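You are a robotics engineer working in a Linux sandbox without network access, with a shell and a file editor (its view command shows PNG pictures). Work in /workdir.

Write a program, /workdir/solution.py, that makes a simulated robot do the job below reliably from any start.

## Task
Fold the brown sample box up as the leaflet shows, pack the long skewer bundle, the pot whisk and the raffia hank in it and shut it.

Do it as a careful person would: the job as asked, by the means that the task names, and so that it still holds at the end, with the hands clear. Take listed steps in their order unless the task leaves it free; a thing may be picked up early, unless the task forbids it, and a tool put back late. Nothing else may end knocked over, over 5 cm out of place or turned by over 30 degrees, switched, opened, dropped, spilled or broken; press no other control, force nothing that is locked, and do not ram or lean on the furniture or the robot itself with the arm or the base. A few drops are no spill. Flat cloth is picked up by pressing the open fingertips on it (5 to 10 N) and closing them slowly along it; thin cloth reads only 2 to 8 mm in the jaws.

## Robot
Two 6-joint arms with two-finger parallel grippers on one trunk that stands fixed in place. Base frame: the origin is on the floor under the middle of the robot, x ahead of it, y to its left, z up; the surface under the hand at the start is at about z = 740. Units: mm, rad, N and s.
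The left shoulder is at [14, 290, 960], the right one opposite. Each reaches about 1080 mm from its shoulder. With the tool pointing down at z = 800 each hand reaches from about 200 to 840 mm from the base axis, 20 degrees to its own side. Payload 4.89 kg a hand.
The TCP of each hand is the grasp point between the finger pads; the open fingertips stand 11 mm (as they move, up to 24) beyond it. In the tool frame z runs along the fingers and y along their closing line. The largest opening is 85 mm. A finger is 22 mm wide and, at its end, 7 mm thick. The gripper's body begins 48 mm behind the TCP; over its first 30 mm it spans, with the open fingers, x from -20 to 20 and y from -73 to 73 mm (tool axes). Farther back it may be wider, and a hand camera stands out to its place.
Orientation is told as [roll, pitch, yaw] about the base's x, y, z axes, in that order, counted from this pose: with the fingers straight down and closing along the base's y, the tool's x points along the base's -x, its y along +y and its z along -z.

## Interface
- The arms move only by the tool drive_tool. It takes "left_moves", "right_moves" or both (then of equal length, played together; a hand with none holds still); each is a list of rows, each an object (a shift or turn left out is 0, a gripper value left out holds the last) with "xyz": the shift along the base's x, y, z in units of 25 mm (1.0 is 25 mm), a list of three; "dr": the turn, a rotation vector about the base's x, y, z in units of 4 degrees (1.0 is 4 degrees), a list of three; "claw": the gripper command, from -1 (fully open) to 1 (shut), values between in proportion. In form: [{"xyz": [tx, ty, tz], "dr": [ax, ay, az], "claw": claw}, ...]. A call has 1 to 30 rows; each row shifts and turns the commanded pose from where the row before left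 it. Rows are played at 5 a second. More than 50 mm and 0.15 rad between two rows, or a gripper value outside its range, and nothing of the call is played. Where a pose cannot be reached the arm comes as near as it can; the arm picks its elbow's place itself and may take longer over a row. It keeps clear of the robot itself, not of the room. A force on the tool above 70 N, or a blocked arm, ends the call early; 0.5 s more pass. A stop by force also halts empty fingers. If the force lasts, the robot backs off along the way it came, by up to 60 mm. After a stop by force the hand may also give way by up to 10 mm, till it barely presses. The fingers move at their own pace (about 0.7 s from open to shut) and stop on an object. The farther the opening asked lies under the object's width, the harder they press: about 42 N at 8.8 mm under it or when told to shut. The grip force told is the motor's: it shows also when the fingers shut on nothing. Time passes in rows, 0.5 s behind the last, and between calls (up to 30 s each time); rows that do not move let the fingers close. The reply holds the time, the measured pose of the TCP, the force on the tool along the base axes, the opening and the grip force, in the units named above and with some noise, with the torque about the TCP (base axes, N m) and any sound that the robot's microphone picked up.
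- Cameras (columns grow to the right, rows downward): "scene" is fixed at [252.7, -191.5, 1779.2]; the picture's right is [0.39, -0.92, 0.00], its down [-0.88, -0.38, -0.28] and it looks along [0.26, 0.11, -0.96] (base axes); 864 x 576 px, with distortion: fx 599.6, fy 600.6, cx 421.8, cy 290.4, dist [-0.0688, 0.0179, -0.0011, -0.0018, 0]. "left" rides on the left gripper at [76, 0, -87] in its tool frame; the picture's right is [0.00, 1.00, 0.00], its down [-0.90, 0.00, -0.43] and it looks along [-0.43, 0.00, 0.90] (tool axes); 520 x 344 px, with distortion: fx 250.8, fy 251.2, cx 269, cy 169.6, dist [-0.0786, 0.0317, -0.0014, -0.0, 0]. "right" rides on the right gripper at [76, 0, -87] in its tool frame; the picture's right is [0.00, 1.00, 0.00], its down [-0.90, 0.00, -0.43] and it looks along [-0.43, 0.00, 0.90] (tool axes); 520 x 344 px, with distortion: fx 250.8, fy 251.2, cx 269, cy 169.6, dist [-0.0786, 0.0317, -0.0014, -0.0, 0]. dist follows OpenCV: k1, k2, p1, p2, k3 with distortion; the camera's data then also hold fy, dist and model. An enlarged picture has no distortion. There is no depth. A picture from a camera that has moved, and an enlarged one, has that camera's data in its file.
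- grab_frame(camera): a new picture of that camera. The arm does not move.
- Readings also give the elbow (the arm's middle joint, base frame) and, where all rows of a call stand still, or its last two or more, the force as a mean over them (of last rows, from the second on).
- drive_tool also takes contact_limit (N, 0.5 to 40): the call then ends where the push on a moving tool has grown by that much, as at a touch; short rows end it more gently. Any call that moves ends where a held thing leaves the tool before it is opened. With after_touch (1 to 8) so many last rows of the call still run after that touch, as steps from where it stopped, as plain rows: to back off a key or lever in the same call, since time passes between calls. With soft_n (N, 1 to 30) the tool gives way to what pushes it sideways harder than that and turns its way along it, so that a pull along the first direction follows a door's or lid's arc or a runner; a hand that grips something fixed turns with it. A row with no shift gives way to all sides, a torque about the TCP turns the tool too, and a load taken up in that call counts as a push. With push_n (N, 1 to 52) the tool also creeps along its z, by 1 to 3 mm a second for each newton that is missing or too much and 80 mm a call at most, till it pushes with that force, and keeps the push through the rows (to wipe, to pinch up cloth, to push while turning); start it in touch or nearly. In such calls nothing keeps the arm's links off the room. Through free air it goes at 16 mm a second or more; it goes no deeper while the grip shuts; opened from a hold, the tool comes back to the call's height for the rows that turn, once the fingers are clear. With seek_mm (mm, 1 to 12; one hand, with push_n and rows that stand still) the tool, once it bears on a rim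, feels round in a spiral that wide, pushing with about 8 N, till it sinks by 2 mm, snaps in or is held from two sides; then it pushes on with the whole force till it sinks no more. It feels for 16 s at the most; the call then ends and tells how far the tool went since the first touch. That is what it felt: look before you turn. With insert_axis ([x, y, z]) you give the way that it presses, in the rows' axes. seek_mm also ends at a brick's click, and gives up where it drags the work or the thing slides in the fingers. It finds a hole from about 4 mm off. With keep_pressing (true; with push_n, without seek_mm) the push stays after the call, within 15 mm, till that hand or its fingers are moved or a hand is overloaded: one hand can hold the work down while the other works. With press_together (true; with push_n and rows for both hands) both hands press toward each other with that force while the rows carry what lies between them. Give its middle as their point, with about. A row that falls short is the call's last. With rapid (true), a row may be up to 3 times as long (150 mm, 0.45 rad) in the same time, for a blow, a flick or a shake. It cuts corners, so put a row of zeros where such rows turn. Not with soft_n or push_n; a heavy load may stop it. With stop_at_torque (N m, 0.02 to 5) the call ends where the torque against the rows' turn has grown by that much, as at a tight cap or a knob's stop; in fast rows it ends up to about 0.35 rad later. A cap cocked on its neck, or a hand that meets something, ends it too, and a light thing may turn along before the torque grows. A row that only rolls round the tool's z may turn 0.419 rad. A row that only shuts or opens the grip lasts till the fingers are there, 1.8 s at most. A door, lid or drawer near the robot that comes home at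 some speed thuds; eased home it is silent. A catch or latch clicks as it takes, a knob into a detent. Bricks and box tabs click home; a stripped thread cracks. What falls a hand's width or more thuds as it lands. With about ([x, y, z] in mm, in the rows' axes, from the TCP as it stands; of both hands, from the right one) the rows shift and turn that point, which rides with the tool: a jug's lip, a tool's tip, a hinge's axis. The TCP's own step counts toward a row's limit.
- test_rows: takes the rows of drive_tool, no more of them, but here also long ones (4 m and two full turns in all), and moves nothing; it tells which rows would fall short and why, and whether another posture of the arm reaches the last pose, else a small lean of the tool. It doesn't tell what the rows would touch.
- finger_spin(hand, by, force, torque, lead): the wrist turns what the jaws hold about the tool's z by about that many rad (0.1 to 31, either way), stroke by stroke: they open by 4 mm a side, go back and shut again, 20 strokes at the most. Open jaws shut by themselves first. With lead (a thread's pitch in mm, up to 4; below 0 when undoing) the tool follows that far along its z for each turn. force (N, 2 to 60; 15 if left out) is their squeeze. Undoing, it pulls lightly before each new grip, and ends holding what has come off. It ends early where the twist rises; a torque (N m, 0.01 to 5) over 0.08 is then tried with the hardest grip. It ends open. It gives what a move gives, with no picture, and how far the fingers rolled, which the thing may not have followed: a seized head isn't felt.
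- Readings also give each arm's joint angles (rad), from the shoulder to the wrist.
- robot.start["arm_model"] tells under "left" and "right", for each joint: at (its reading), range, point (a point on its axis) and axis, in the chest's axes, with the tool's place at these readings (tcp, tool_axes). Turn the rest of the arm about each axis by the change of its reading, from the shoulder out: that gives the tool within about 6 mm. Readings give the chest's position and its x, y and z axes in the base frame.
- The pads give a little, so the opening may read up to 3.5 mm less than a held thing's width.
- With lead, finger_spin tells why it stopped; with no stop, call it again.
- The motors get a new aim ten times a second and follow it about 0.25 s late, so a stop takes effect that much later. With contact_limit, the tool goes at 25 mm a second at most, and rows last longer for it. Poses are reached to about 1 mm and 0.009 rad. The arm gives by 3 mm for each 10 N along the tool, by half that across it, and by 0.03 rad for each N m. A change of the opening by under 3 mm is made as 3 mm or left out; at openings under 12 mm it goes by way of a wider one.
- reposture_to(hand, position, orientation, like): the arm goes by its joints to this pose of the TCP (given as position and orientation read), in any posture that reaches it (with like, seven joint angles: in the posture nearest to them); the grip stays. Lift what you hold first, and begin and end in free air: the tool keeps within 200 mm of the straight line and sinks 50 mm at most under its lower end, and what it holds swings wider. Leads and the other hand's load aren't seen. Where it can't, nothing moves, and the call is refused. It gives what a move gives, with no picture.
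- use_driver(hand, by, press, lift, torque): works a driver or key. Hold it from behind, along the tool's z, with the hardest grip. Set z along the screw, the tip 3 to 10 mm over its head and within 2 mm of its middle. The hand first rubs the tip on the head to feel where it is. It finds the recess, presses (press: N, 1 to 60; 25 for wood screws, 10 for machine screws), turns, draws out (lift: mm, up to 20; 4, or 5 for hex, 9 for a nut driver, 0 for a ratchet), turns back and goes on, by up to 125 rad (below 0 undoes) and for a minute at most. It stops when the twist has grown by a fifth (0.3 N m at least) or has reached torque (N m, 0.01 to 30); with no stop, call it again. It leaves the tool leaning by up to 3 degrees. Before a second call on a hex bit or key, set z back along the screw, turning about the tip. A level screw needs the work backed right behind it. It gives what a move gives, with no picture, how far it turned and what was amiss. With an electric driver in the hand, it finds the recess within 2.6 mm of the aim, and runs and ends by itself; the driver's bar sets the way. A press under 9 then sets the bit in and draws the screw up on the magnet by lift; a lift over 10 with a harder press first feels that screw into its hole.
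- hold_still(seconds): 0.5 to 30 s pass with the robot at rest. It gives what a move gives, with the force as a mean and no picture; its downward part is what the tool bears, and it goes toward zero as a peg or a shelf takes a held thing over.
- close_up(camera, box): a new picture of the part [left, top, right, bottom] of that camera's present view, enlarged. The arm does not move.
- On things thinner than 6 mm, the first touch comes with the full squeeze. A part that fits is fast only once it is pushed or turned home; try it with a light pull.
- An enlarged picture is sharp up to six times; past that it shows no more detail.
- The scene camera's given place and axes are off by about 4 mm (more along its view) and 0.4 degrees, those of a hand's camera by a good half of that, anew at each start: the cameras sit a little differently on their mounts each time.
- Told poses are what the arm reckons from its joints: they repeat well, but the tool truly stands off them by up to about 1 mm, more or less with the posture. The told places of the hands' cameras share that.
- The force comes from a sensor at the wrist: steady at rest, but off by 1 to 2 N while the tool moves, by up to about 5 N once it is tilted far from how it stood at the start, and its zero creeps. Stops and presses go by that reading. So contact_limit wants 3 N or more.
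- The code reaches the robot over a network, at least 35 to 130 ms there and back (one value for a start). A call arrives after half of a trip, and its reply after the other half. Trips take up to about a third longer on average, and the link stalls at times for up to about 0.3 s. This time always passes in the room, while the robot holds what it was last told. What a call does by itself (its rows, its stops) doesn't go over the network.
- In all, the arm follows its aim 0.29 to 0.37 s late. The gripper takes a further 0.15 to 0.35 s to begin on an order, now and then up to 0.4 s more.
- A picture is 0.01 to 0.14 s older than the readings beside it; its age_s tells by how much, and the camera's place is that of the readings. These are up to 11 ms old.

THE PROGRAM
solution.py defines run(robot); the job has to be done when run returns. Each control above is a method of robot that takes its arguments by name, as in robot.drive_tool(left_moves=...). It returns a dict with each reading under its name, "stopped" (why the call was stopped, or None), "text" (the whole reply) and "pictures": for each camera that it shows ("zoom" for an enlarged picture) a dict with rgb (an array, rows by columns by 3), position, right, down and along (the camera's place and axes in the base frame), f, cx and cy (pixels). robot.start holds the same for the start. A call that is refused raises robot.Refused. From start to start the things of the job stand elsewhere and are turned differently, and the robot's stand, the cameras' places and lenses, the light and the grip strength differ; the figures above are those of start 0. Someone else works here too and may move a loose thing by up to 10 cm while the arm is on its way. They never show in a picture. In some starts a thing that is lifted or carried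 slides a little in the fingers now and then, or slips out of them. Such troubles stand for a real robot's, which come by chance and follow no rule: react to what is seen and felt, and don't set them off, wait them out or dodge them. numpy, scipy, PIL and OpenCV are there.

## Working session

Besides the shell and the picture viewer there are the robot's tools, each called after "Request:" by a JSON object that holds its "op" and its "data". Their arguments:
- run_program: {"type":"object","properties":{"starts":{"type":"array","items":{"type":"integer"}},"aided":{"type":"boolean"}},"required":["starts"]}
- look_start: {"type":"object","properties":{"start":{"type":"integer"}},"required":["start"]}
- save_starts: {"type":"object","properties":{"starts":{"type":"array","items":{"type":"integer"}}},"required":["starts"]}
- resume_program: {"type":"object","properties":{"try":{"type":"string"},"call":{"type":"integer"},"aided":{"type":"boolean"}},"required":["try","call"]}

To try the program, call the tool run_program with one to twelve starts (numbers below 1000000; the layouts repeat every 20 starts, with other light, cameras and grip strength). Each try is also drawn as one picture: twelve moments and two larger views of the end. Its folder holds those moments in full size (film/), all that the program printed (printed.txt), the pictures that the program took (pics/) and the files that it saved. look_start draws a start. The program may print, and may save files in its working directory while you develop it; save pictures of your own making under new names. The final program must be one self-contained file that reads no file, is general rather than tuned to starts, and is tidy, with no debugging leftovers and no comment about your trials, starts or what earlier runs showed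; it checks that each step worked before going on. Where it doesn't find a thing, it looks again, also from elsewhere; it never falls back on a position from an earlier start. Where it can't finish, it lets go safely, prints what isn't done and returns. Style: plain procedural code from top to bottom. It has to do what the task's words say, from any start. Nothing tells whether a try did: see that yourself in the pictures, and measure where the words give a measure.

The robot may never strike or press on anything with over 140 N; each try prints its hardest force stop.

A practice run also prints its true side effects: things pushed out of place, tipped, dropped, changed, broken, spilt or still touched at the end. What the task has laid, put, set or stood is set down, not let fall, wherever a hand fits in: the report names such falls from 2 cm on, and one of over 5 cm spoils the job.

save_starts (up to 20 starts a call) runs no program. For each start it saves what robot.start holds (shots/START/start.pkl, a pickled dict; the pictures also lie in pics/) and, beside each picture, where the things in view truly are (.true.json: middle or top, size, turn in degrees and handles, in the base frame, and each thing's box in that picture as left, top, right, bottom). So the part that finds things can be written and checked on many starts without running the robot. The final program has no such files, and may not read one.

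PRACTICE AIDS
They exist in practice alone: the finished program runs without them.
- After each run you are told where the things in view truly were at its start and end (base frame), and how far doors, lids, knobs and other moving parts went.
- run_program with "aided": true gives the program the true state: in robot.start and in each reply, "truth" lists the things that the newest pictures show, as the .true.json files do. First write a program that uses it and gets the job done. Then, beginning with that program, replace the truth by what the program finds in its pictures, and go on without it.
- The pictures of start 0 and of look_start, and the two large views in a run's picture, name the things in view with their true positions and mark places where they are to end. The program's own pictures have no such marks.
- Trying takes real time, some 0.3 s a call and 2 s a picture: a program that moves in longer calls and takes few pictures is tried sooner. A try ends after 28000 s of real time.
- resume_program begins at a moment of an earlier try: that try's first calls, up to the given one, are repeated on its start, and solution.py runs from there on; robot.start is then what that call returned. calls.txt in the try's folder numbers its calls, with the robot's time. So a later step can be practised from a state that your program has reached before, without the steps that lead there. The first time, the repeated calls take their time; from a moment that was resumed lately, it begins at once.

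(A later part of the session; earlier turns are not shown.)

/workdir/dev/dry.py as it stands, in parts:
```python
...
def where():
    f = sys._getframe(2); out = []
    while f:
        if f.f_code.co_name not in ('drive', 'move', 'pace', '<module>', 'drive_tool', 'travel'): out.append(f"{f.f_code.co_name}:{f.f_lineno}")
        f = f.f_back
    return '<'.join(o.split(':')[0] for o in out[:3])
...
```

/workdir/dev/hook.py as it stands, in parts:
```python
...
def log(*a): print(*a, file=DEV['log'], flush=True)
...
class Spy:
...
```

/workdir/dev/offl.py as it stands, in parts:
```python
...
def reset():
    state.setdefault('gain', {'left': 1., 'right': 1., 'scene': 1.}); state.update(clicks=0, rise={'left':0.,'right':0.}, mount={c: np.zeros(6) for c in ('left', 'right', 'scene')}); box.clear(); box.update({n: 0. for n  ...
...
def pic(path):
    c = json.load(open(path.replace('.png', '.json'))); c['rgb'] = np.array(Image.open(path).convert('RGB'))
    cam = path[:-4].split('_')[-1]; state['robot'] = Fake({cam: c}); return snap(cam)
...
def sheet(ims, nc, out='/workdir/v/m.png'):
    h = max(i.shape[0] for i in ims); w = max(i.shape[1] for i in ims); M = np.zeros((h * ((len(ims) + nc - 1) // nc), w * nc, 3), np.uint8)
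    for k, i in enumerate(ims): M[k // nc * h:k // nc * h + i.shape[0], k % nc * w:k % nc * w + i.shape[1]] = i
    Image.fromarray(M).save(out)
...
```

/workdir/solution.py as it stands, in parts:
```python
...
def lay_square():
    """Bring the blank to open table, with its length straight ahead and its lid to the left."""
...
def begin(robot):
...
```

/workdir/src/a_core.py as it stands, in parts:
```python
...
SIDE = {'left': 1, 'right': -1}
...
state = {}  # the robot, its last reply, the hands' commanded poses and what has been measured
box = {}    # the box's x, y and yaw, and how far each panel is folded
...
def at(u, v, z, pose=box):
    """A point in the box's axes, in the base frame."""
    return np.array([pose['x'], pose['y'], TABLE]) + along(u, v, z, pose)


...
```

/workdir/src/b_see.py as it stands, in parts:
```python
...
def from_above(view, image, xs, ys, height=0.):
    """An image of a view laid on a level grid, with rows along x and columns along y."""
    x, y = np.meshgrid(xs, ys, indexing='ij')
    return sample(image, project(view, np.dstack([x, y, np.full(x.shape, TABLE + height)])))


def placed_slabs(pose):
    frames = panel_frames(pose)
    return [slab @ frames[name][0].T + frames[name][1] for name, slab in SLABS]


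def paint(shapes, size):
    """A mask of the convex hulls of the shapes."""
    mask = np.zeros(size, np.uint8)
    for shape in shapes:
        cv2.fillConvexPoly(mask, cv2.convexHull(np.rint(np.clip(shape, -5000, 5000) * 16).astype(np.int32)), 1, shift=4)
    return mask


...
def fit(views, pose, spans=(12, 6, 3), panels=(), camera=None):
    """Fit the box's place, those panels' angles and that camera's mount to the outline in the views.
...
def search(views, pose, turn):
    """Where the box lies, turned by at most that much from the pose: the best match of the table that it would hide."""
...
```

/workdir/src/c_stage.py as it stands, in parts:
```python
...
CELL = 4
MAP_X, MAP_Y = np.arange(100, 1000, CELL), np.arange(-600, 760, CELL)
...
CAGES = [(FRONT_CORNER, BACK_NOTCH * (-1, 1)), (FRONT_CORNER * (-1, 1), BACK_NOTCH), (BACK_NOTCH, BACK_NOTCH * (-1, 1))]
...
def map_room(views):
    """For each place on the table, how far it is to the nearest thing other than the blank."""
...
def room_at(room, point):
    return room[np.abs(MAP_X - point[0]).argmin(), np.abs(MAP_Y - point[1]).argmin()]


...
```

View /workdir/runs/055_start207/film.png

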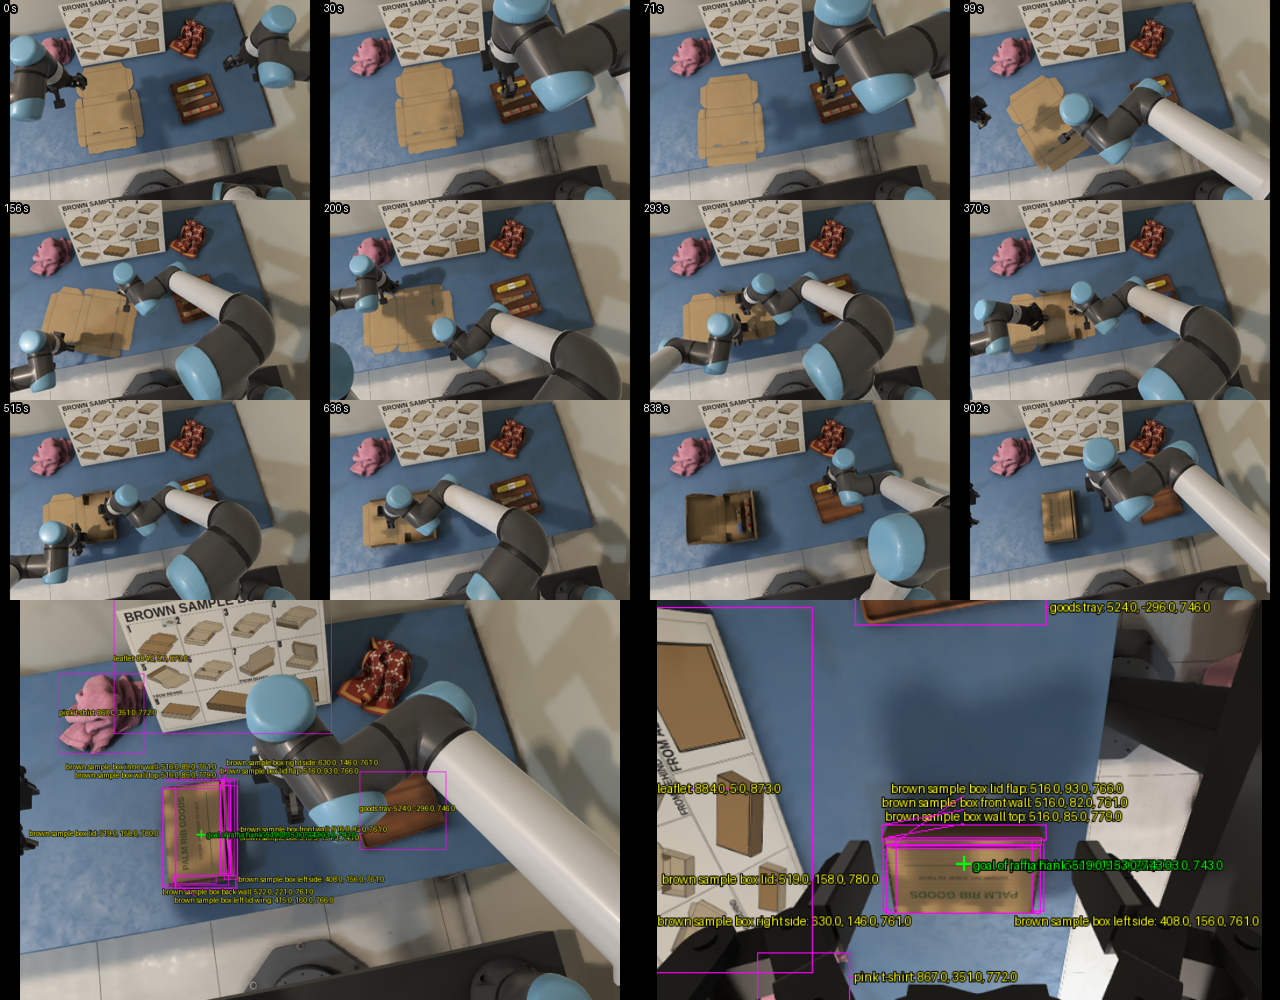

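```bash
cd /workdir && cat dev/hook.py; echo ------; cat dev/d_res.py; echo ------; cat dev/d_all.py; echo -----; cat build.py; sed -n 140,260p runs/055_start201/calls.txt | awk '{printf "%s:%s:%s  ", $1,$2,substr($4,1,1)} NR%12==0{print ""}'
```

```text
# development only: truth log, clearance check, checkpoints
import pickle, sys, time, os
np.set_printoptions(suppress=True, precision=1, linewidth=200)
_ns = {'np': np, 'math': math, 'rot': rot, 'reach': finger_reach, 'HANDS': ('left', 'right')}
exec(open('/workdir/dev/clear.py').read(), _ns)
TR = {}; DEV = {'n': 0, 'log': open('log.txt', 'w'), 'tags': [], 'pics': 0}
SHORT = {'left side': 'near side', 'right side': 'far side', 'left front ear': 'near front ear', 'right front ear': 'far front ear', 'left back ear': 'near back ear', 'right back ear': 'far back ear', 'front wall': 'front wall', 'wall top': 'wall top', 'inner wall': 'inner wall', 'back wall': 'back wall', 'lid': 'lid', 'left lid wing': 'near wing', 'right lid wing': 'far wing', 'lid flap': 'flap'}
def ab(n): return 'FWG' if n == 'far wing' else ''.join(w[0] for w in n.split()).upper() if ' ' in n else n[:3].upper()
def log(*a): print(*a, file=DEV['log'], flush=True)
def true_pose():
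    b = TR.get('brown sample box')
    if not b: return None
    a = math.radians(b['yaw']); A = [(0, 0)]; P = [b['centre'][:2]]
    for n, q in {'front wall': (0, -69), 'back wall': (0, 69), 'left side': (-111.5, 0), 'right side': (111.5, 0)}.items():
        if n in TR and TR[n]['t'] == b['t']: A.append(q); P.append(TR[n]['pivot'][:2])
    A = np.array(A, float); P = np.array(P, float)
    if len(A) > 2:
        a0 = A - A.mean(0); p0 = P - P.mean(0); a += math.radians(wrap(math.degrees(math.atan2((a0[:, 0] * p0[:, 1] - a0[:, 1] * p0[:, 0]).sum(), (a0 * p0).sum()) - a))) / 2
    o = P.mean(0) - rot(UP, math.degrees(a))[:2, :2] @ A.mean(0)
    return o[0], o[1], math.degrees(a), b['tilt'], b['t']
def true_text():
    t = true_pose()
    if not t: return ''
    return f"|d {t[0]-box['x']:.1f},{t[1]-box['y']:.1f},{wrap(t[2]-box['yaw']):.1f}{' tilt%d' % t[3] if t[3] else ''}{'' if t[4] == DEV['n'] else '?'} " + ' '.join(
        f"{ab(k)}={TR[n]['now']:.0f}" for n, k in SHORT.items() if n in TR and TR[n]['t'] == DEV['n'] and abs(TR[n]['now']) > 1.5 and abs(TR[n]['now'] - DEV.get('shown', {}).get(n, 0)) > 1.5 and DEV.setdefault('shown', {}).__setitem__(n, TR[n]['now']) is None)
def where():
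    f = sys._getframe(2); out = []
    while f and len(out) < 1:
        if f.f_code.co_name not in ('drive', 'move', 'call', 'play', '_drive', '<lambda>', '<listcomp>', '<dictcomp>', 'wrapped', 'travel', 'snap'): out.append(f"{f.f_code.co_name}:{f.f_lineno}")
        f = f.f_back
    return '<'.join(out)
class Spy:
    def __init__(s, robot): s.r = robot; s.start = robot.start; s.Refused = robot.Refused; s.keep(robot.start)
    def keep(s, r):
        for t in r.get('truth') or []: TR[t['name'].replace('brown sample box ', '')] = dict(t, t=DEV['n'])
    def __getattr__(s, name):
        def call(**kw):
            r = getattr(s.r, name)(**kw); DEV['n'] += 1; s.keep(r)
            if name in ('drive_tool', 'hold_still'):
                state['reply'] = r; txt = f"[{DEV['n']}] {where()} "; B = rot(UP, box['yaw']); f = lambda v, n=1: ','.join(f'{x:.{n}f}' for x in v)
                for h in SIDE:
                    if h + '_moves' in kw or name == 'hold_still':
                        w = float(reading(h, 'opening')); p, R, _ = measured(h)
                        txt += f"{h[0].upper()}({f(B.T @ (p + R[:, 2] * finger_reach(min(w, 85)) - at(0, 0, 0)))}) F({f(B.T @ reading(h, 'contact_force'), 0)}) w{w:.1f}{'/%.0fN' % reading(h, 'finger_force') if reading(h, 'finger_force') > 4 else ''} "
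                txt += true_text()
                for l in r['text'].split('\n'):
                    if not l.startswith(('t:', 'left_', 'right_', 'chest', 'left joints', 'right joints', 'stops so far')): txt += ' // ' + l[:90]
                log(txt)
            elif name == 'test_rows': log(f"[{DEV['n']}] test", r['text'][:300])
            return r
        return call
_pace = pace
def pace(paths, step, turn):
    rows = _pace(paths, step, turn); g = (1e9, ''); fl = (1e9, '')
    for row in rows[::2] + rows[-1:]:
        st = {h: row[h][1] if h in row else measured(h) for h in SIDE}
        g = min(g, _ns['gap'](st['left'], st['right']))
        for h in row: fl = min(fl, _ns['floor_gap'](st[h]))
    if g[0] < 12: log(f'  hands gap {g[0]:.0f} {g[1]}')
    if fl[0] < 0: log(f'  floor gap {fl[0]:.0f} {fl[1]}')
    return rows
_snap = snap
def snap(camera):
    v = _snap(camera); DEV['pics'] += 1
    with open('views.pkl', 'ab') as f: pickle.dump({'n': DEV['n'], 'camera': camera, 'where': where(), 'box': dict(box), 'true': true_pose(), 'TR': {k: t for k, t in TR.items() if t['t'] == DEV['n']}, 'mount': dict(state['mount'])}, f)
    return v
_fit = fit
def fit(views, pose, *a, **k):
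    p, share = _fit(views, pose, *a, **k); DEV['share'] = share
    if k.get('camera'):
        t = true_pose(); log('  calib', k['camera'], np.round(state['mount'][k['camera']] * [1, 1, 1, 10, 10, 10], 1), f'share {share:.2f}', t and f"err {p['x']-t[0]:.1f},{p['y']-t[1]:.1f},{wrap(p['yaw']-t[2]):.1f}")
    return p, share
_locate = locate
def locate(views, guesses=({},)):
    ok = _locate(views, guesses); inv = {v: k for k, v in SHORT.items()}; t = true_pose()
    log(f"  [{DEV['n']}] LOCATE {ok} {DEV['share']:.2f} at {box['x']:.1f},{box['y']:.1f},{box['yaw']:.1f}", t and f"err {box['x']-t[0]:.1f},{box['y']-t[1]:.1f},{wrap(box['yaw']-t[2]):.1f}", ' '.join(f"{ab(n)}={box[n]:.0f}({TR[inv[n]]['now']:.0f})" if inv.get(n) in TR else f"{ab(n)}={box[n]:.0f}" for n in guesses[0]))
    return ok
_move = move
def move(hand, *poses, **options):
    if DEV.get('split') and sys._getframe(1).f_code.co_name == 'swing' and 2 < len(poses) < 10:
        for p in poses:
            hit = _move(hand, p, **options)
            if hit or np.linalg.norm(reading(hand, 'contact_force')) > options['contact_limit'] + 4: return True
        return False
    return _move(hand, *poses, **options)
DEV['split'] = True
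def checkpoint(tag):
    pickle.dump(({k: v for k, v in state.items() if k not in ('robot', 'reply')}, dict(box), DEV['n']), open(f'cp_{tag}.pkl', 'wb')); log(f"== checkpoint {tag} call {DEV['n']} t={state['reply']['t']}")
def restore(run_name, tag):
    st, b, n = pickle.load(open(f'/workdir/runs/{run_name}/cp_{tag}.pkl', 'rb')); state.update(st); box.update(b); DEV['n'] = n
_spot = spot_good
def spot_good(view, name, place, reach, height=19.):
    s = _spot(view, name, place, reach, height); t = TR.get('long skewer bundle' if 'skewer' in name else name); t = t if t and t['t'] == DEV['n'] else None
    if s or (t and np.abs(np.subtract(t['centre'][:2], place[:2])).max() < reach):
        log(f"  [{DEV['n']}] SPOT {name}", s and f"uv {in_box_axes(s[0])[:2].round(0)} a {wrap(s[1]-box['yaw']):.0f}", t and (f"err {s[0][0]-t['centre'][0]:.0f},{s[0][1]-t['centre'][1]:.0f},{wrap(2*(s[1]-t['yaw']))/2:.0f} z{t['centre'][2]-TABLE:.0f} tilt{t['tilt']}" if s else f"MISSED {t['centre']}"))
    return s
def resume_steps(robot, run_name, tag, first, before=None):
    begin(Spy(robot)); restore(run_name, tag); log('resumed')
    if before: before()
    for step in STEPS[first:]:
        if not attempt(*step): return
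    print('The box is folded, packed and shut.')
_cc = choose_cage
def choose_cage(room):
    r = _cc(room); c = r[0]; log(f"  CAGE yaw {box['yaw']:.0f} line {heading(at(*c['left'][0], 0) - at(*c['right'][0], 0)) - 90:.0f} turn {r[2]:.0f} room {room_at(room, at(*PIVOT, 0)):.0f}"); return r
------
exec(open('/workdir/dev/d_all.py').read())
DEV['troubles'] = 2
_look = look
def look(*a, **k):
    _look(*a, **k); DEV['looks'] = DEV.get('looks', 0) + 1
    if DEV['looks'] > 1: raise SystemExit
def run(robot):
    try: resume_steps(robot, '051_start130', '10', 11)
    except SystemExit: pass
------
_attempt = attempt
def attempt(what, *a):
    r = _attempt(what, *a)
    if r: checkpoint(str([s[0] for s in STEPS].index(what)))
    return r
_withdraw = withdraw
def withdraw():
    log('TROUBLE', sys.exc_info()[1]); DEV['troubles'] = DEV.get('troubles', 0) + 1; _withdraw()
    if DEV['troubles'] > 2: raise SystemExit
_run = run
def run(robot):
    try: _run(Spy(robot))
    except SystemExit: pass
-----
"""build.py            -> final solution.py
   build.py driver.py  -> program + dev hook + driver"""
import sys, glob
s = ''.join(open(f).read() for f in sorted(glob.glob('/workdir/src/[a-z]_*.py')))
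if len(sys.argv) > 1: s += '\n\n' + open('/workdir/dev/hook.py').read() + '\n\n' + open(sys.argv[1]).read()
compile(s, 'solution.py', 'exec'); open('/workdir/solution.py', 'w').write(s); print(len(s.splitlines()), 'lines')
140:304.7:d  141:308.6:d  142:308.8:g  143:308.9:g  144:313.6:d  145:313.7:g  146:313.9:g  147:316.6:d  148:318.5:d  149:321.3:d  150:323.3:d  151:327.3:d  
152:327.4:g  153:327.6:g  154:332.2:d  155:334.0:d  156:334.1:g  157:334.2:g  158:337.2:d  159:339.2:d  160:342.0:d  161:344.0:d  162:348.0:d  163:348.1:g  
164:348.3:g  165:350.2:d  166:351.6:d  167:353.2:d  168:353.3:g  169:353.5:g  170:357.1:d  171:357.3:g  172:360.9:d  173:361.0:g  174:366.7:d  175:370.2:d  
176:370.4:g  177:374.0:d  178:374.1:g  179:379.7:d  180:387.4:d  181:390.9:d  182:394.6:d  183:398.8:d  184:402.3:d  185:406.5:d  186:410.7:d  187:413.1:d  
188:415.1:d  189:416.7:d  190:420.5:d  191:420.7:g  192:420.9:g  193:425.4:d  194:425.5:g  195:425.7:g  196:428.7:d  197:430.6:d  198:433.6:d  199:435.6:d  
200:439.6:d  201:439.7:g  202:439.9:g  203:444.6:d  204:444.7:g  205:444.9:g  206:447.9:d  207:449.9:d  208:452.9:d  209:455.0:d  210:459.0:d  211:459.1:g  
212:459.3:g  213:463.9:d  214:464.0:g  215:464.2:g  216:467.0:d  217:468.9:d  218:471.9:d  219:473.9:d  220:477.9:d  221:479.5:d  222:479.6:g  223:479.8:g  
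224:484.3:d  225:484.4:g  226:484.6:g  227:487.5:d  228:489.5:d  229:492.5:d  230:494.5:d  231:498.5:d  232:498.6:g  233:498.8:g  234:503.4:d  235:504.9:d  
236:505.1:g  237:505.2:g  238:508.3:d  239:510.3:d  240:513.3:d  241:515.3:d  242:519.3:d  243:519.6:g  244:519.8:g  245:524.3:d  246:524.4:g  247:524.6:g  
248:527.5:d  249:529.5:d  250:532.3:d  251:534.3:d  252:538.3:d  253:538.4:g  254:538.6:g  255:543.2:d  256:543.3:g  257:543.5:g  258:546.5:d  259:548.5:d  
260:551.3:d  
```

```bash
cd /workdir && cp solution.py dev/final_055.py && cat > dev/d_res.py <<'EOF'
exec(open('/workdir/dev/d_all.py').read())
_turn = turn_blank
def turn_blank(room, spot):
    DEV['turns'] = DEV.get('turns', 0) + 1
    log('spot', spot)
    if DEV['turns'] > 2: raise SystemExit
    _turn(room, spot)
def run(robot):
    try:
        begin(Spy(robot)); lay_square()
    except SystemExit: pass
EOF
python3 build.py dev/d_res.py
```

```text
1275 lines
```

Request:
{"op": "resume_program", "data": {"try": "055_start201", "call": 49, "aided": true}}

```text
start 201: the program ran to its end; ended at 243 s after 46 calls; force stops 0; side effects: none; picture: runs/056_start201/film.png
truly, at the start (base frame, mm): brown sample box middle [476.0, -7.0, 741.0], turned -102.0 degrees; long skewer bundle middle [530.0, -279.0, 755.0], turned -164.0 degrees; brown sample box inside top [478.0, -7.0, 743.0], turned -102.0 degrees; pot whisk middle [545.0, -337.0, 753.0], turned -164.0 degrees; raffia hank middle [564.0, -394.0, 753.0], turned -164.0 degrees; brown sample box back wall middle [563.0, -26.0, 741.0], turned to -0.0 degrees (shut 90.0, open 0.0); goods tray middle [547.0, -337.0, 746.0], turned -164.0 degrees; brown sample box lid middle [644.0, -43.0, 741.0], turned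 to 0.0 degrees (shut 90.0, open 0.0); brown sample box left back ear middle [589.0, 102.0, 741.0], turned to 0.0 degrees (shut 90.0, open 0.0); brown sample box left side middle [504.0, 121.0, 741.0], turned to 0.0 degrees (shut 90.0, open 0.0); brown sample box left lid wing middle [672.0, 74.0, 741.0], turned to 0.0 degrees (shut 90.0, open 0.0); brown sample box right back ear middle [534.0, -153.0, 741.0], turned to 0.0 degrees (shut 90.0, open 0.0); brown sample box front wall middle [390.0, 12.0, 741.0], turned to -0.0 degrees (shut 90.0, open 0.0); brown sample box lid flap middle [721.0, -60.0, 741.0], turned to 0.0 degrees (shut 90.0, open 0.0); brown sample box right lid wing middle [620.0, -162.0, 741.0], turned to 0.0 degrees (shut 90.0, open 0.0); brown sample box right side middle [449.0, -135.0, 741.0], turned to 0.0 degrees (shut 90.0, open 0.0)
truly, at the end (base frame, mm): brown sample box middle [503.0, 198.0, 742.0], turned -18.0 degrees; long skewer bundle middle [530.0, -279.0, 755.0], turned -164.0 degrees; brown sample box inside top [503.0, 199.0, 743.0], turned -18.0 degrees; pot whisk middle [545.0, -337.0, 753.0], turned -164.0 degrees; raffia hank middle [564.0, -394.0, 753.0], turned -164.0 degrees
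truly, parts that move: brown sample box back wall turns from 90 (shut) to 0 (open) degrees: -0 at the start, -0 to -0 on the way, -0 at the end; brown sample box lid turns from 90 (shut) to 0 (open) degrees: 0 at the start, 0 to 0 on the way, 0 at the end; brown sample box left back ear turns from 90 (shut) to 0 (open) degrees: 0 at the start, 0 to 0 on the way, -0 at the end; brown sample box left side turns from 90 (shut) to 0 (open) degrees: 0 at the start, 0 to 0 on the way, -0 at the end; brown sample box left lid wing turns from 90 (shut) to 0 (open) degrees: 0 at the start, 0 to 0 on the way, 0 at the end; brown sample box right back ear turns from 90 (shut) to 0 (open) degrees: 0 at the start, 0 to 0.1 on the way, 0 at the end; brown sample box front wall turns from 90 (shut) to 0 (open) degrees: -0 at the start, -0 to -0 on the way, 0 at the end; brown sample box lid flap turns from 90 (shut) to 0 (open) degrees: 0 at the start, 0 to 0 on the way, 0 at the end
```

```bash
cd /workdir && cut -c1-330 runs/056_start201/log.txt
```

```text
[1] survey:470 L(470.4,364.2,461.8) F(-0,0,0) w85.1 R(470.3,-163.9,462.0) F(0,0,0) w85.1 |d 498.0,248.0,-19.0 
[4] survey:474 L(406.7,160.1,301.8) F(0,0,0) w85.1 |d 498.4,248.0,-19.1 
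[6] survey:474 L(450.4,66.5,302.0) F(-1,1,0) w85.1 |d 498.4,248.0,-19.1 
[8] survey:476 L(470.8,363.8,462.8) F(-0,-0,0) w85.1 |d 498.0,248.0,-19.0 
[9] survey:474 R(405.9,40.8,302.5) F(0,-0,0) w85.1 |d 498.4,248.0,-19.1 
[11] survey:474 R(450.7,134.4,302.6) F(0,-2,0) w85.1 |d 498.4,248.0,-19.1 
[13] survey:476 R(471.1,-162.3,463.3) F(0,-1,1) w85.1 |d 498.0,248.0,-19.0 
  calib left [ 3.6 -0.3 -2.2 -2.1  0.2 -0.7] share 0.99 err -0.5,-0.7,-0.3
  calib right [ 0.7  1.4 -0.7  1.   0.5 -1.2] share 0.98 err 0.3,1.5,-0.3
[14] feel_table:503 L(1.1,0.3,25.9) F(-0,0,1) w0.0/33N |d 0.9,0.7,0.2 
[15] feel_table:504 L(1.1,0.3,2.7) F(0,0,1) w0.0/31N |d 0.9,0.7,0.2  // stopped in row 14 (left hand): the force on the tool changed by as much as was asked; the 
[16] feel_table:508 L(-64.5,100.3,461.8) F(-0,-0,-0) w85.1 |d 0.5,0.7,0.3 
[17] feel_table:503 R(-0.1,0.9,25.0) F(-1,0,1) w0.0/33N |d 0.9,0.7,0.2 
[18] feel_table:504 R(-0.1,1.2,2.9) F(-0,-1,2) w0.0/31N |d 0.9,0.7,0.2  // stopped in row 14 (right hand): the force on the tool changed by as much as was asked; the
[19] feel_table:508 R(109.2,-399.0,461.6) F(-0,0,1) w85.1 |d 0.5,0.7,0.3 
[20] drag_blank:567 R(-2.9,3.8,14.9) F(-0,-1,1) w0.0/33N |d 0.9,0.7,0.2 
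[21] drag_blank:568 R(-2.8,4.2,2.7) F(-1,-4,12) w0.0/31N |d 0.9,0.7,0.2 
[22] drag_blank:570 R(21.7,-50.2,2.9) F(-2,3,9) w0.0/31N |d 5.9,-45.9,1.0 
[23] drag_blank:572 R(1.2,-4.4,17.6) F(-0,-0,0) w0.0/33N |d 1.7,5.3,1.0 
[24] lay_square:593 L(-86.5,149.2,461.7) F(-0,-0,0) w85.1 R(87.1,-350.8,462.1) F(0,-1,0) w84.7 |d 1.5,4.9,1.3 
  [26] LOCATE True 1.00 at 502.6,200.2,-18.4 err -0.4,0.2,-0.4 
spot (np.int64(520), np.int64(248))
  CAGE yaw -18 line 29 turn -1 room 213
[27] turn_blank:552 L(-153.9,127.8,201.0) F(-0,0,0) w0.0/33N R(128.6,-132.4,200.2) F(-0,-1,0) w0.0/33N |d 0.6,0.2,0.1 
  [29] LOCATE True 0.98 at 502.9,200.2,-18.3 err -0.3,-0.2,0.0 
[30] turn_blank:555 L(-154.0,127.8,12.5) F(-0,-0,1) w0.0/33N R(129.1,-131.7,11.5) F(-0,-1,1) w0.0/33N |d 0.3,0.2,-0.0 
[31] turn_blank:556 L(-154.2,127.9,0.1) F(-0,0,1) w0.0/33N R(128.8,-132.3,0.0) F(-0,-1,3) w0.0/33N |d 0.3,0.2,-0.0 
[32] turn_blank:559 L(-142.9,120.1,2.3) F(0,0,0) w0.0/33N R(124.0,-134.5,2.1) F(-1,-0,1) w0.0/34N |d 0.3,-1.8,0.3 
[33] turn_blank:561 L(-145.5,123.3,202.5) F(-1,1,-1) w0.0/33N R(124.9,-127.5,201.8) F(0,-0,0) w0.0/33N |d 1.4,3.4,0.9 
[34] lay_square:593 L(-84.8,150.1,462.0) F(-1,0,-0) w84.7 R(86.3,-351.2,461.2) F(-1,-0,1) w85.1 |d 1.2,3.0,1.0 
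  [36] LOCATE True 1.00 at 502.8,198.1,-17.9 err -0.2,0.1,0.1 
spot (np.int64(520), np.int64(248))
  CAGE yaw -18 line 29 turn -1 room 213
[37] turn_blank:552 L(-153.2,128.0,200.7) F(-1,0,1) w0.0/33N R(129.6,-131.7,199.2) F(0,-0,1) w0.0/33N |d 0.4,0.3,-0.1 
  [39] LOCATE True 0.98 at 503.0,198.3,-17.8 err -0.2,-0.1,0.2 
[40] turn_blank:555 L(-153.9,128.4,13.0) F(0,0,1) w0.0/33N R(130.2,-132.2,10.4) F(1,-1,1) w0.0/33N |d 0.2,0.1,-0.2 
[41] turn_blank:556 L(-153.6,128.7,0.7) F(-0,0,1) w0.0/33N R(130.1,-132.7,0.0) F(-1,-1,5) w0.0/33N |d 0.2,0.1,-0.2 
[42] turn_blank:559 L(-142.4,123.0,2.9) F(0,0,-0) w0.0/33N R(122.5,-133.6,1.1) F(-0,0,1) w0.0/33N |d -0.0,-0.7,-0.2 
[43] turn_blank:561 L(-145.0,123.3,203.1) F(-1,-0,-1) w0.0/33N R(124.8,-128.2,200.7) F(-0,-1,0) w0.0/33N |d 1.2,2.6,1.0 
[44] lay_square:593 L(-84.6,150.1,462.7) F(-0,-0,-0) w85.1 R(86.5,-351.4,460.7) F(0,0,1) w84.7 |d 1.2,3.0,1.0 
  [46] LOCATE True 1.00 at 502.4,197.5,-17.8 err -0.6,-0.5,0.2 
spot (np.int64(520), np.int64(248))
```

```bash
cd /workdir && cat dev/offl.py; ls runs/056_start201 runs/056_start201/pics
```

```text
import sys, json, pickle, glob, time
from PIL import Image
for f in sorted(glob.glob('/workdir/src/[a-z]_*.py')): exec(compile(open(f).read(), f, 'exec'))
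np.set_printoptions(suppress=True, precision=2, linewidth=200)
class Fake:
    def __init__(s, pics): s.p = pics
    def grab_frame(s, camera): return {'pictures': s.p}
def reset():
    state.setdefault('gain', {'left': 1., 'right': 1., 'scene': 1.}); state.update(clicks=0, rise={'left':0.,'right':0.}, mount={c: np.zeros(6) for c in ('left', 'right', 'scene')}); box.clear(); box.update({n: 0. for n in PANELS}, x=0., y=0., yaw=0.)
def shot(i):
    s = pickle.load(open(f'/workdir/shots/{i}/start.pkl', 'rb')); state['robot'] = Fake(s['pictures']); reset()
    T = {}
    for c in ('scene', 'left', 'right'):
        for t in json.load(open(f'/workdir/shots/{i}/pics/000_{c}.true.json'))['things']: T[t['name'].replace('brown sample box ', '')] = t
    return {c: snap(c) for c in ('scene', 'left', 'right')}, T
def pic(path):
    c = json.load(open(path.replace('.png', '.json'))); c['rgb'] = np.array(Image.open(path).convert('RGB'))
    cam = path[:-4].split('_')[-1]; state['robot'] = Fake({cam: c}); return snap(cam)
def overlay(view, pose, k=2, span=3):
    im = cv2.resize(np.clip(view['rgb'], 0, 255).astype(np.uint8), None, fx=k, fy=k, interpolation=cv2.INTER_CUBIC)
    for p in outline_points(view, pose)[2]: cv2.circle(im, tuple(np.rint((p + .5) * k - .5).astype(int).tolist()), 1, (255, 0, 255), -1)
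    for p in find_edges(view, pose, span)[2]: cv2.circle(im, tuple(np.rint((p + .5) * k - .5).astype(int).tolist()), 0, (0, 255, 0), -1)
    return im
def sheet(ims, nc, out='/workdir/v/m.png'):
    h = max(i.shape[0] for i in ims); w = max(i.shape[1] for i in ims); M = np.zeros((h * ((len(ims) + nc - 1) // nc), w * nc, 3), np.uint8)
    for k, i in enumerate(ims): M[k // nc * h:k // nc * h + i.shape[0], k % nc * w:k % nc * w + i.shape[1]] = i
    Image.fromarray(M).save(out)
def views_of(run):
    d = glob.glob(f'/workdir/runs/{run}*')[0]; out = []
    fs = [f for f in sorted(glob.glob(d + '/pics/*.png'), key=lambda f: int(f.split('/')[-1].split('_')[0])) if not f.split('/')[-1].startswith('000')]
    with open(d + '/views.pkl', 'rb') as f:
        while True:
            try: out.append(pickle.load(f))
            except EOFError: break
    for o, f in zip(out, fs[len(fs) - len(out):]): o['file'] = f
    return out
def load(o):
    reset(); state['mount'].update(o['mount']); box.update(o['box']); return pic(o['file'])
SHORT = {'left side': 'near side', 'right side': 'far side', 'left front ear': 'near front ear', 'right front ear': 'far front ear', 'left back ear': 'near back ear', 'right back ear': 'far back ear', 'front wall': 'front wall', 'wall top': 'wall top', 'inner wall': 'inner wall', 'back wall': 'back wall', 'lid': 'lid', 'left lid wing': 'near wing', 'right lid wing': 'far wing', 'lid flap': 'flap'}
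def truth(o):
    p = dict(o['box']); p.update({SHORT[n]: t['now'] for n, t in o['TR'].items() if n in SHORT})
    if o['true']: p.update(x=o['true'][0], y=o['true'][1], yaw=o['true'][2])
    return p
runs/056_start201:
calls.txt
film
film.png
log.txt
pics
printed.txt
solution.py
views.pkl

runs/056_start201/pics:
066_right.json
066_right.png
069_left.json
069_left.png
070_right.json
070_right.png
072_left.json
072_left.png
075_left.json
075_left.png
079_right.json
079_right.png
081_right.json
081_right.png
098_left.json
098_left.png
099_right.json
099_right.png
102_left.json
102_left.png
103_right.json
103_right.png
110_left.json
110_left.png
111_right.json
111_right.png
113_left.json
113_left.png
114_right.json
114_right.png
121_left.json
121_left.png
122_right.json
122_right.png
```

```bash
cd /workdir && cat > dev/t_room.py <<'EOF'
exec(open('/workdir/dev/offl.py').read())
def room_of(run):
    d = glob.glob(f'/workdir/runs/{run}*')[0]
    fs = [f for f in sorted(glob.glob(d + '/pics/*.png'), key=lambda f: int(f.split('/')[-1].split('_')[0])) if not f.split('/')[-1].startswith('000')][:6]
    reset(); state['gain'] = {'left': 1., 'right': 1., 'scene': 1.}
    vs = [pic(f) for f in fs]; views = {h: [v for v in vs if v['camera'] == h] for h in SIDE}
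    rough = search(views['left'] + views['right'], box, 180)
    fits = [fit(views[hand], rough, (12, 8, 5, 3, 3), camera=hand) for hand in SIDE]
    box.update(fits[0][0])
    return map_room(vs), vs
if __name__ == '__main__':
    ims = []
    for run in sys.argv[1:]:
        room, vs = room_of(run); print(run, {k: round(box[k], 1) for k in ('x', 'y', 'yaw')})
        top = np.zeros((len(MAP_X), len(MAP_Y), 3)); n = np.zeros(top.shape[:2])
        for v in vs:
            im = np.dstack([from_above(v, v['rgb'][..., c], MAP_X, MAP_Y) for c in range(3)]); m = im.sum(2) > 0
            top += im; n += m
        top = (top / np.maximum(n, 1)[..., None]).clip(0, 255).astype(np.uint8)
        a = cv2.applyColorMap(np.clip(room, 0, 255).astype(np.uint8), cv2.COLORMAP_JET)[..., ::-1].copy(); a[room == 0] = 0
        box.update(x=502.6, y=200.2, yaw=-18.4)
        for cage in CAGES:
            print([ (at(*c.sum(0), 0)[:2].round(), room_at(room, at(*c.sum(0), 0))) for c in cage])
            for c in cage:
                p = at(*c.sum(0), 0); q = (int((p[1] - MAP_Y[0]) / CELL), int((p[0] - MAP_X[0]) / CELL)); cv2.circle(a, q, 2, (255, 255, 255), -1); cv2.circle(top, q, 2, (255, 255, 255), -1)
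        ims += [cv2.resize(i[::-1, ::-1], None, fx=2, fy=2) for i in (top, a)]
    sheet(ims, 2)
EOF
python3 dev/t_room.py 055_start201 056_start201
```

```text
055_start201 {'x': np.float64(476.0), 'y': np.float64(-7.8), 'yaw': np.float64(-102.2)}
[(array([585.,  35.]), np.float32(244.0)), (array([397., 370.]), np.float32(143.18758))]
[(array([337., 117.]), np.float32(20.0)), (array([689., 273.]), np.float32(96.66358))]
[(array([689., 273.]), np.float32(96.66358)), (array([397., 370.]), np.float32(143.18758))]
056_start201 {'x': np.float64(497.5), 'y': np.float64(247.3), 'yaw': np.float64(-19.3)}
[(array([585.,  35.]), np.float32(240.0)), (array([397., 370.]), np.float32(80.0))]
[(array([337., 117.]), np.float32(16.0)), (array([689., 273.]), np.float32(95.875984))]
[(array([689., 273.]), np.float32(95.875984)), (array([397., 370.]), np.float32(80.0))]
```

View /workdir/v/m.png

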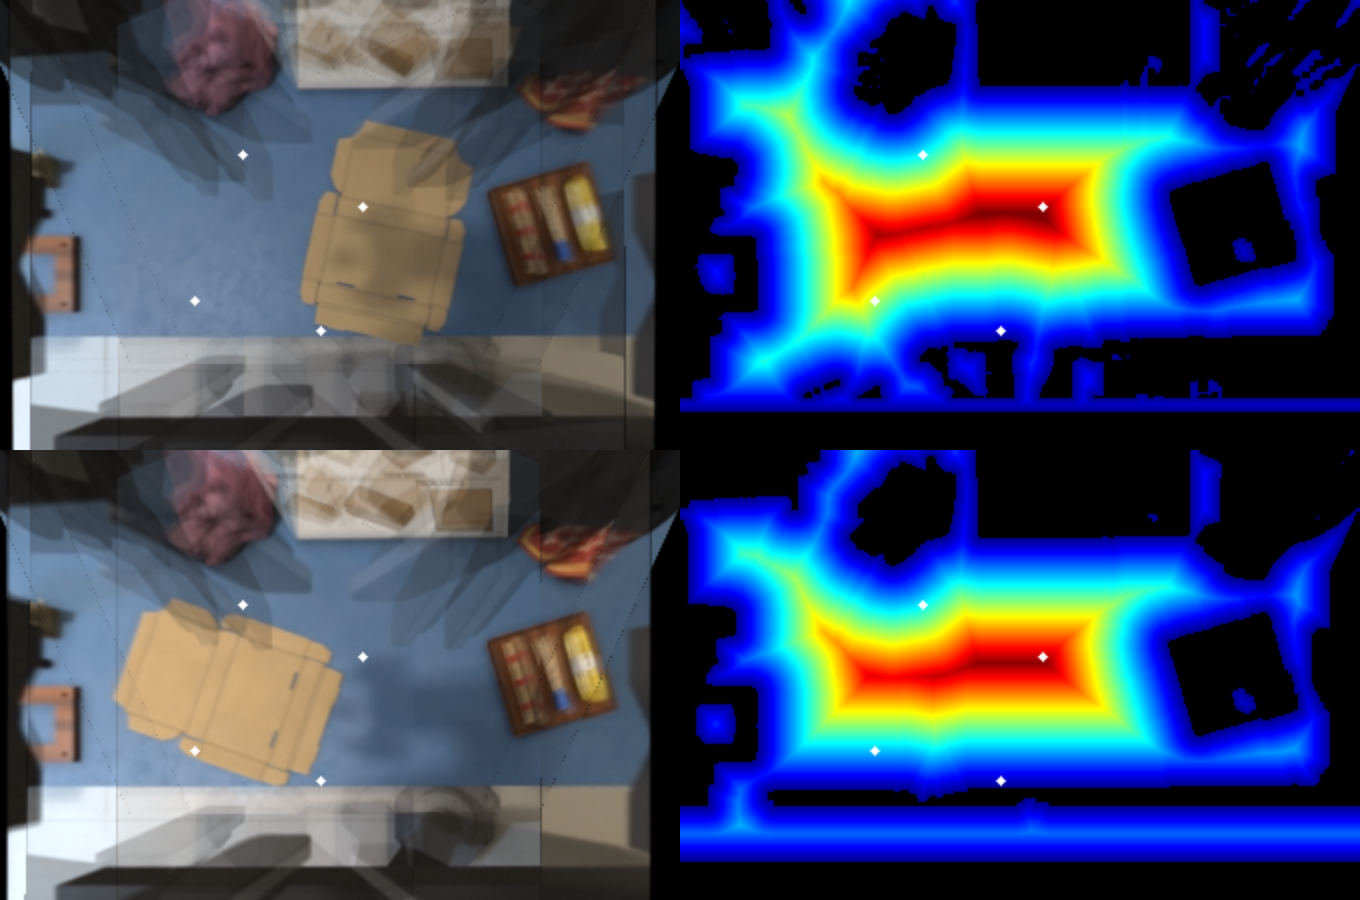

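```bash
cd /workdir && cat > dev/t_edge.py <<'EOF'
__name__ = 'x'; exec(open('/workdir/dev/t_room.py').read())
import os
runs = [os.path.basename(d) for d in sorted(glob.glob('/workdir/runs/0*')) if int(os.path.basename(d)[:3]) in (49, 51, 54, 55, 56)]
out = {}
for run in runs:
    room, vs = room_of(run)
    W = np.stack([from_above(v, v['warmth'] + 1, MAP_X, MAP_Y) for v in vs]); W = np.where(W > 0.3, W - 1, 1)
    out[run] = (W.astype(np.float16), dict(box))
    blank = paint([(slab[:, 1::-1] - (MAP_Y[0], MAP_X[0])) / CELL for slab in placed_slabs(box)], W.shape[1:]) > 0
    cols = np.abs(MAP_Y - 200) < 300; txt = ''
    blue = (W < -0.04).any(0); txt += f' old {MAP_X[int(np.median(blue[:, cols].argmax(0)))]}'
    for th in (-0.04, -0.08, -0.11, -0.14):
        prof = ((W < th).any(0) | blank)[:, cols].mean(1); e = np.flatnonzero((prof < 0.5) & (MAP_X < 450)).max(initial=0)
        txt += f' | {th}: {MAP_X[e]} out {prof[max(e-12,0):e-1].max():.2f} in {prof[e+3:e+30].min():.2f}'
    print(run, int(run.split('start')[1]) % 20, txt, flush=True)
pickle.dump(out, open('/workdir/dev/rooms.pkl', 'wb'))
EOF
python3 dev/t_edge.py
```

```text
049_start101 1  old 324 | -0.04: 320 out 0.11 in 0.99 | -0.08: 324 out 0.12 in 0.99 | -0.11: 324 out 0.11 in 0.99 | -0.14: 324 out 0.11 in 0.99
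049_start102 2  old 220 | -0.04: 264 out 0.41 in 1.00 | -0.08: 268 out 0.07 in 0.99 | -0.11: 268 out 0.05 in 0.99 | -0.14: 272 out 0.01 in 0.99
049_start103 3  old 268 | -0.04: 316 out 0.38 in 0.99 | -0.08: 320 out 0.17 in 0.99 | -0.11: 320 out 0.17 in 0.99 | -0.14: 320 out 0.17 in 0.99
049_start104 4  old 220 | -0.04: 216 out 0.23 in 0.99 | -0.08: 220 out 0.10 in 0.99 | -0.11: 220 out 0.10 in 0.99 | -0.14: 224 out 0.12 in 0.99
049_start105 5  old 224 | -0.04: 220 out 0.16 in 0.94 | -0.08: 220 out 0.00 in 0.89 | -0.11: 224 out 0.00 in 0.87 | -0.14: 224 out 0.00 in 0.86
049_start109 9  old 216 | -0.04: 264 out 0.55 in 1.00 | -0.08: 268 out 0.07 in 1.00 | -0.11: 268 out 0.00 in 0.99 | -0.14: 268 out 0.00 in 0.99
049_start112 12  old 232 | -0.04: 320 out 0.36 in 0.85 | -0.08: 320 out 0.13 in 0.84 | -0.11: 324 out 0.17 in 0.83 | -0.14: 324 out 0.17 in 0.83
049_start118 18  old 228 | -0.04: 224 out 0.00 in 0.99 | -0.08: 224 out 0.00 in 0.99 | -0.11: 224 out 0.00 in 0.98 | -0.14: 228 out 0.00 in 0.97
051_start124 4  old 220 | -0.04: 216 out 0.26 in 0.99 | -0.08: 220 out 0.10 in 0.99 | -0.11: 220 out 0.10 in 0.99 | -0.14: 220 out 0.10 in 0.98
051_start125 5  old 220 | -0.04: 216 out 0.15 in 0.98 | -0.08: 220 out 0.01 in 0.93 | -0.11: 220 out 0.00 in 0.91 | -0.14: 224 out 0.00 in 0.97
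051_start126 6  old 248 | -0.04: 320 out 0.52 in 0.98 | -0.08: 320 out 0.32 in 0.98 | -0.11: 324 out 0.17 in 0.98 | -0.14: 324 out 0.17 in 0.97
051_start127 7  old 268 | -0.04: 320 out 0.04 in 0.99 | -0.08: 320 out 0.01 in 0.99 | -0.11: 320 out 0.01 in 0.99 | -0.14: 324 out 0.01 in 0.99
051_start128 8  old 272 | -0.04: 316 out 0.50 in 0.99 | -0.08: 320 out 0.46 in 1.00 | -0.11: 320 out 0.44 in 0.99 | -0.14: 320 out 0.44 in 0.99
051_start130 10  old 256 | -0.04: 272 out 0.40 in 0.99 | -0.08: 272 out 0.11 in 0.99 | -0.11: 272 out 0.01 in 0.99 | -0.14: 272 out 0.01 in 0.98
051_start132 12  old 264 | -0.04: 320 out 0.19 in 0.84 | -0.08: 324 out 0.15 in 0.83 | -0.11: 324 out 0.15 in 0.83 | -0.14: 324 out 0.15 in 0.82
051_start138 18  old 224 | -0.04: 220 out 0.13 in 0.99 | -0.08: 220 out 0.01 in 0.99 | -0.11: 224 out 0.01 in 0.98 | -0.14: 224 out 0.01 in 0.98
054_start123 3  old 216 | -0.04: 316 out 0.37 in 1.00 | -0.08: 320 out 0.16 in 0.99 | -0.11: 320 out 0.16 in 0.99 | -0.14: 320 out 0.16 in 0.99
054_start126 6  old 240 | -0.04: 316 out 0.46 in 0.98 | -0.08: 320 out 0.11 in 0.98 | -0.11: 324 out 0.17 in 0.98 | -0.14: 324 out 0.17 in 0.97
054_start131 11  old 220 | -0.04: 216 out 0.17 in 1.00 | -0.08: 220 out 0.00 in 1.00 | -0.11: 220 out 0.00 in 0.99 | -0.14: 220 out 0.00 in 0.99
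054_start133 13  old 184 | -0.04: 224 out 0.39 in 0.58 | -0.08: 264 out 0.26 in 1.00 | -0.11: 268 out 0.07 in 0.99 | -0.14: 268 out 0.00 in 0.99
054_start134 14  old 224 | -0.04: 220 out 0.18 in 0.99 | -0.08: 224 out 0.00 in 0.99 | -0.11: 224 out 0.00 in 0.99 | -0.14: 224 out 0.00 in 0.99
054_start135 15  old 216 | -0.04: 240 out 0.50 in 0.54 | -0.08: 272 out 0.12 in 0.99 | -0.11: 272 out 0.01 in 0.99 | -0.14: 272 out 0.01 in 0.97
054_start136 16  old 216 | -0.04: 216 out 0.29 in 0.99 | -0.08: 220 out 0.05 in 0.99 | -0.11: 220 out 0.00 in 0.99 | -0.14: 220 out 0.00 in 0.99
054_start137 17  old 324 | -0.04: 316 out 0.11 in 1.00 | -0.08: 320 out 0.14 in 0.99 | -0.11: 320 out 0.14 in 0.99 | -0.14: 320 out 0.14 in 0.99
054_start139 19  old 240 | -0.04: 260 out 0.41 in 0.99 | -0.08: 264 out 0.07 in 1.00 | -0.11: 264 out 0.01 in 1.00 | -0.14: 272 out 0.15 in 0.99
054_start140 0  old 268 | -0.04: 268 out 0.07 in 1.00 | -0.08: 268 out 0.01 in 1.00 | -0.11: 268 out 0.01 in 1.00 | -0.14: 272 out 0.01 in 0.97
055_start201 1  old 172 | -0.04: 196 out 0.32 in 0.52 | -0.08: 320 out 0.23 in 1.00 | -0.11: 320 out 0.09 in 1.00 | -0.14: 320 out 0.08 in 0.99
055_start202 2  old 276 | -0.04: 272 out 0.01 in 1.00 | -0.08: 276 out 0.01 in 1.00 | -0.11: 276 out 0.00 in 1.00 | -0.14: 276 out 0.00 in 0.99
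055_start203 3  old 244 | -0.04: 312 out 0.48 in 0.99 | -0.08: 320 out 0.26 in 1.00 | -0.11: 320 out 0.23 in 0.99 | -0.14: 320 out 0.15 in 0.99
055_start204 4  old 220 | -0.04: 216 out 0.32 in 0.99 | -0.08: 220 out 0.11 in 0.99 | -0.11: 220 out 0.11 in 0.99 | -0.14: 220 out 0.11 in 0.99
055_start205 5  old 220 | -0.04: 220 out 0.26 in 0.95 | -0.08: 220 out 0.01 in 0.92 | -0.11: 224 out 0.01 in 0.90 | -0.14: 224 out 0.01 in 0.89
055_start206 6  old 248 | -0.04: 316 out 0.46 in 0.98 | -0.08: 320 out 0.11 in 0.98 | -0.11: 320 out 0.11 in 0.97 | -0.14: 324 out 0.17 in 0.97
055_start207 7  old 212 | -0.04: 320 out 0.56 in 0.99 | -0.08: 324 out 0.10 in 0.99 | -0.11: 324 out 0.01 in 0.99 | -0.14: 324 out 0.01 in 0.99
055_start208 8  old 328 | -0.04: 320 out 0.44 in 1.00 | -0.08: 320 out 0.43 in 0.99 | -0.11: 324 out 0.46 in 0.99 | -0.14: 324 out 0.46 in 0.99
055_start209 9  old 168 | -0.04: 172 out 0.01 in 0.56 | -0.08: 264 out 0.48 in 1.00 | -0.11: 264 out 0.07 in 0.99 | -0.14: 272 out 0.03 in 0.99
055_start210 10  old 276 | -0.04: 272 out 0.12 in 0.99 | -0.08: 272 out 0.00 in 0.99 | -0.11: 272 out 0.00 in 0.99 | -0.14: 272 out 0.00 in 0.98
056_start201 1  old 272 | -0.04: 320 out 0.41 in 0.99 | -0.08: 320 out 0.23 in 0.99 | -0.11: 320 out 0.20 in 0.98 | -0.14: 324 out 0.01 in 0.95
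```

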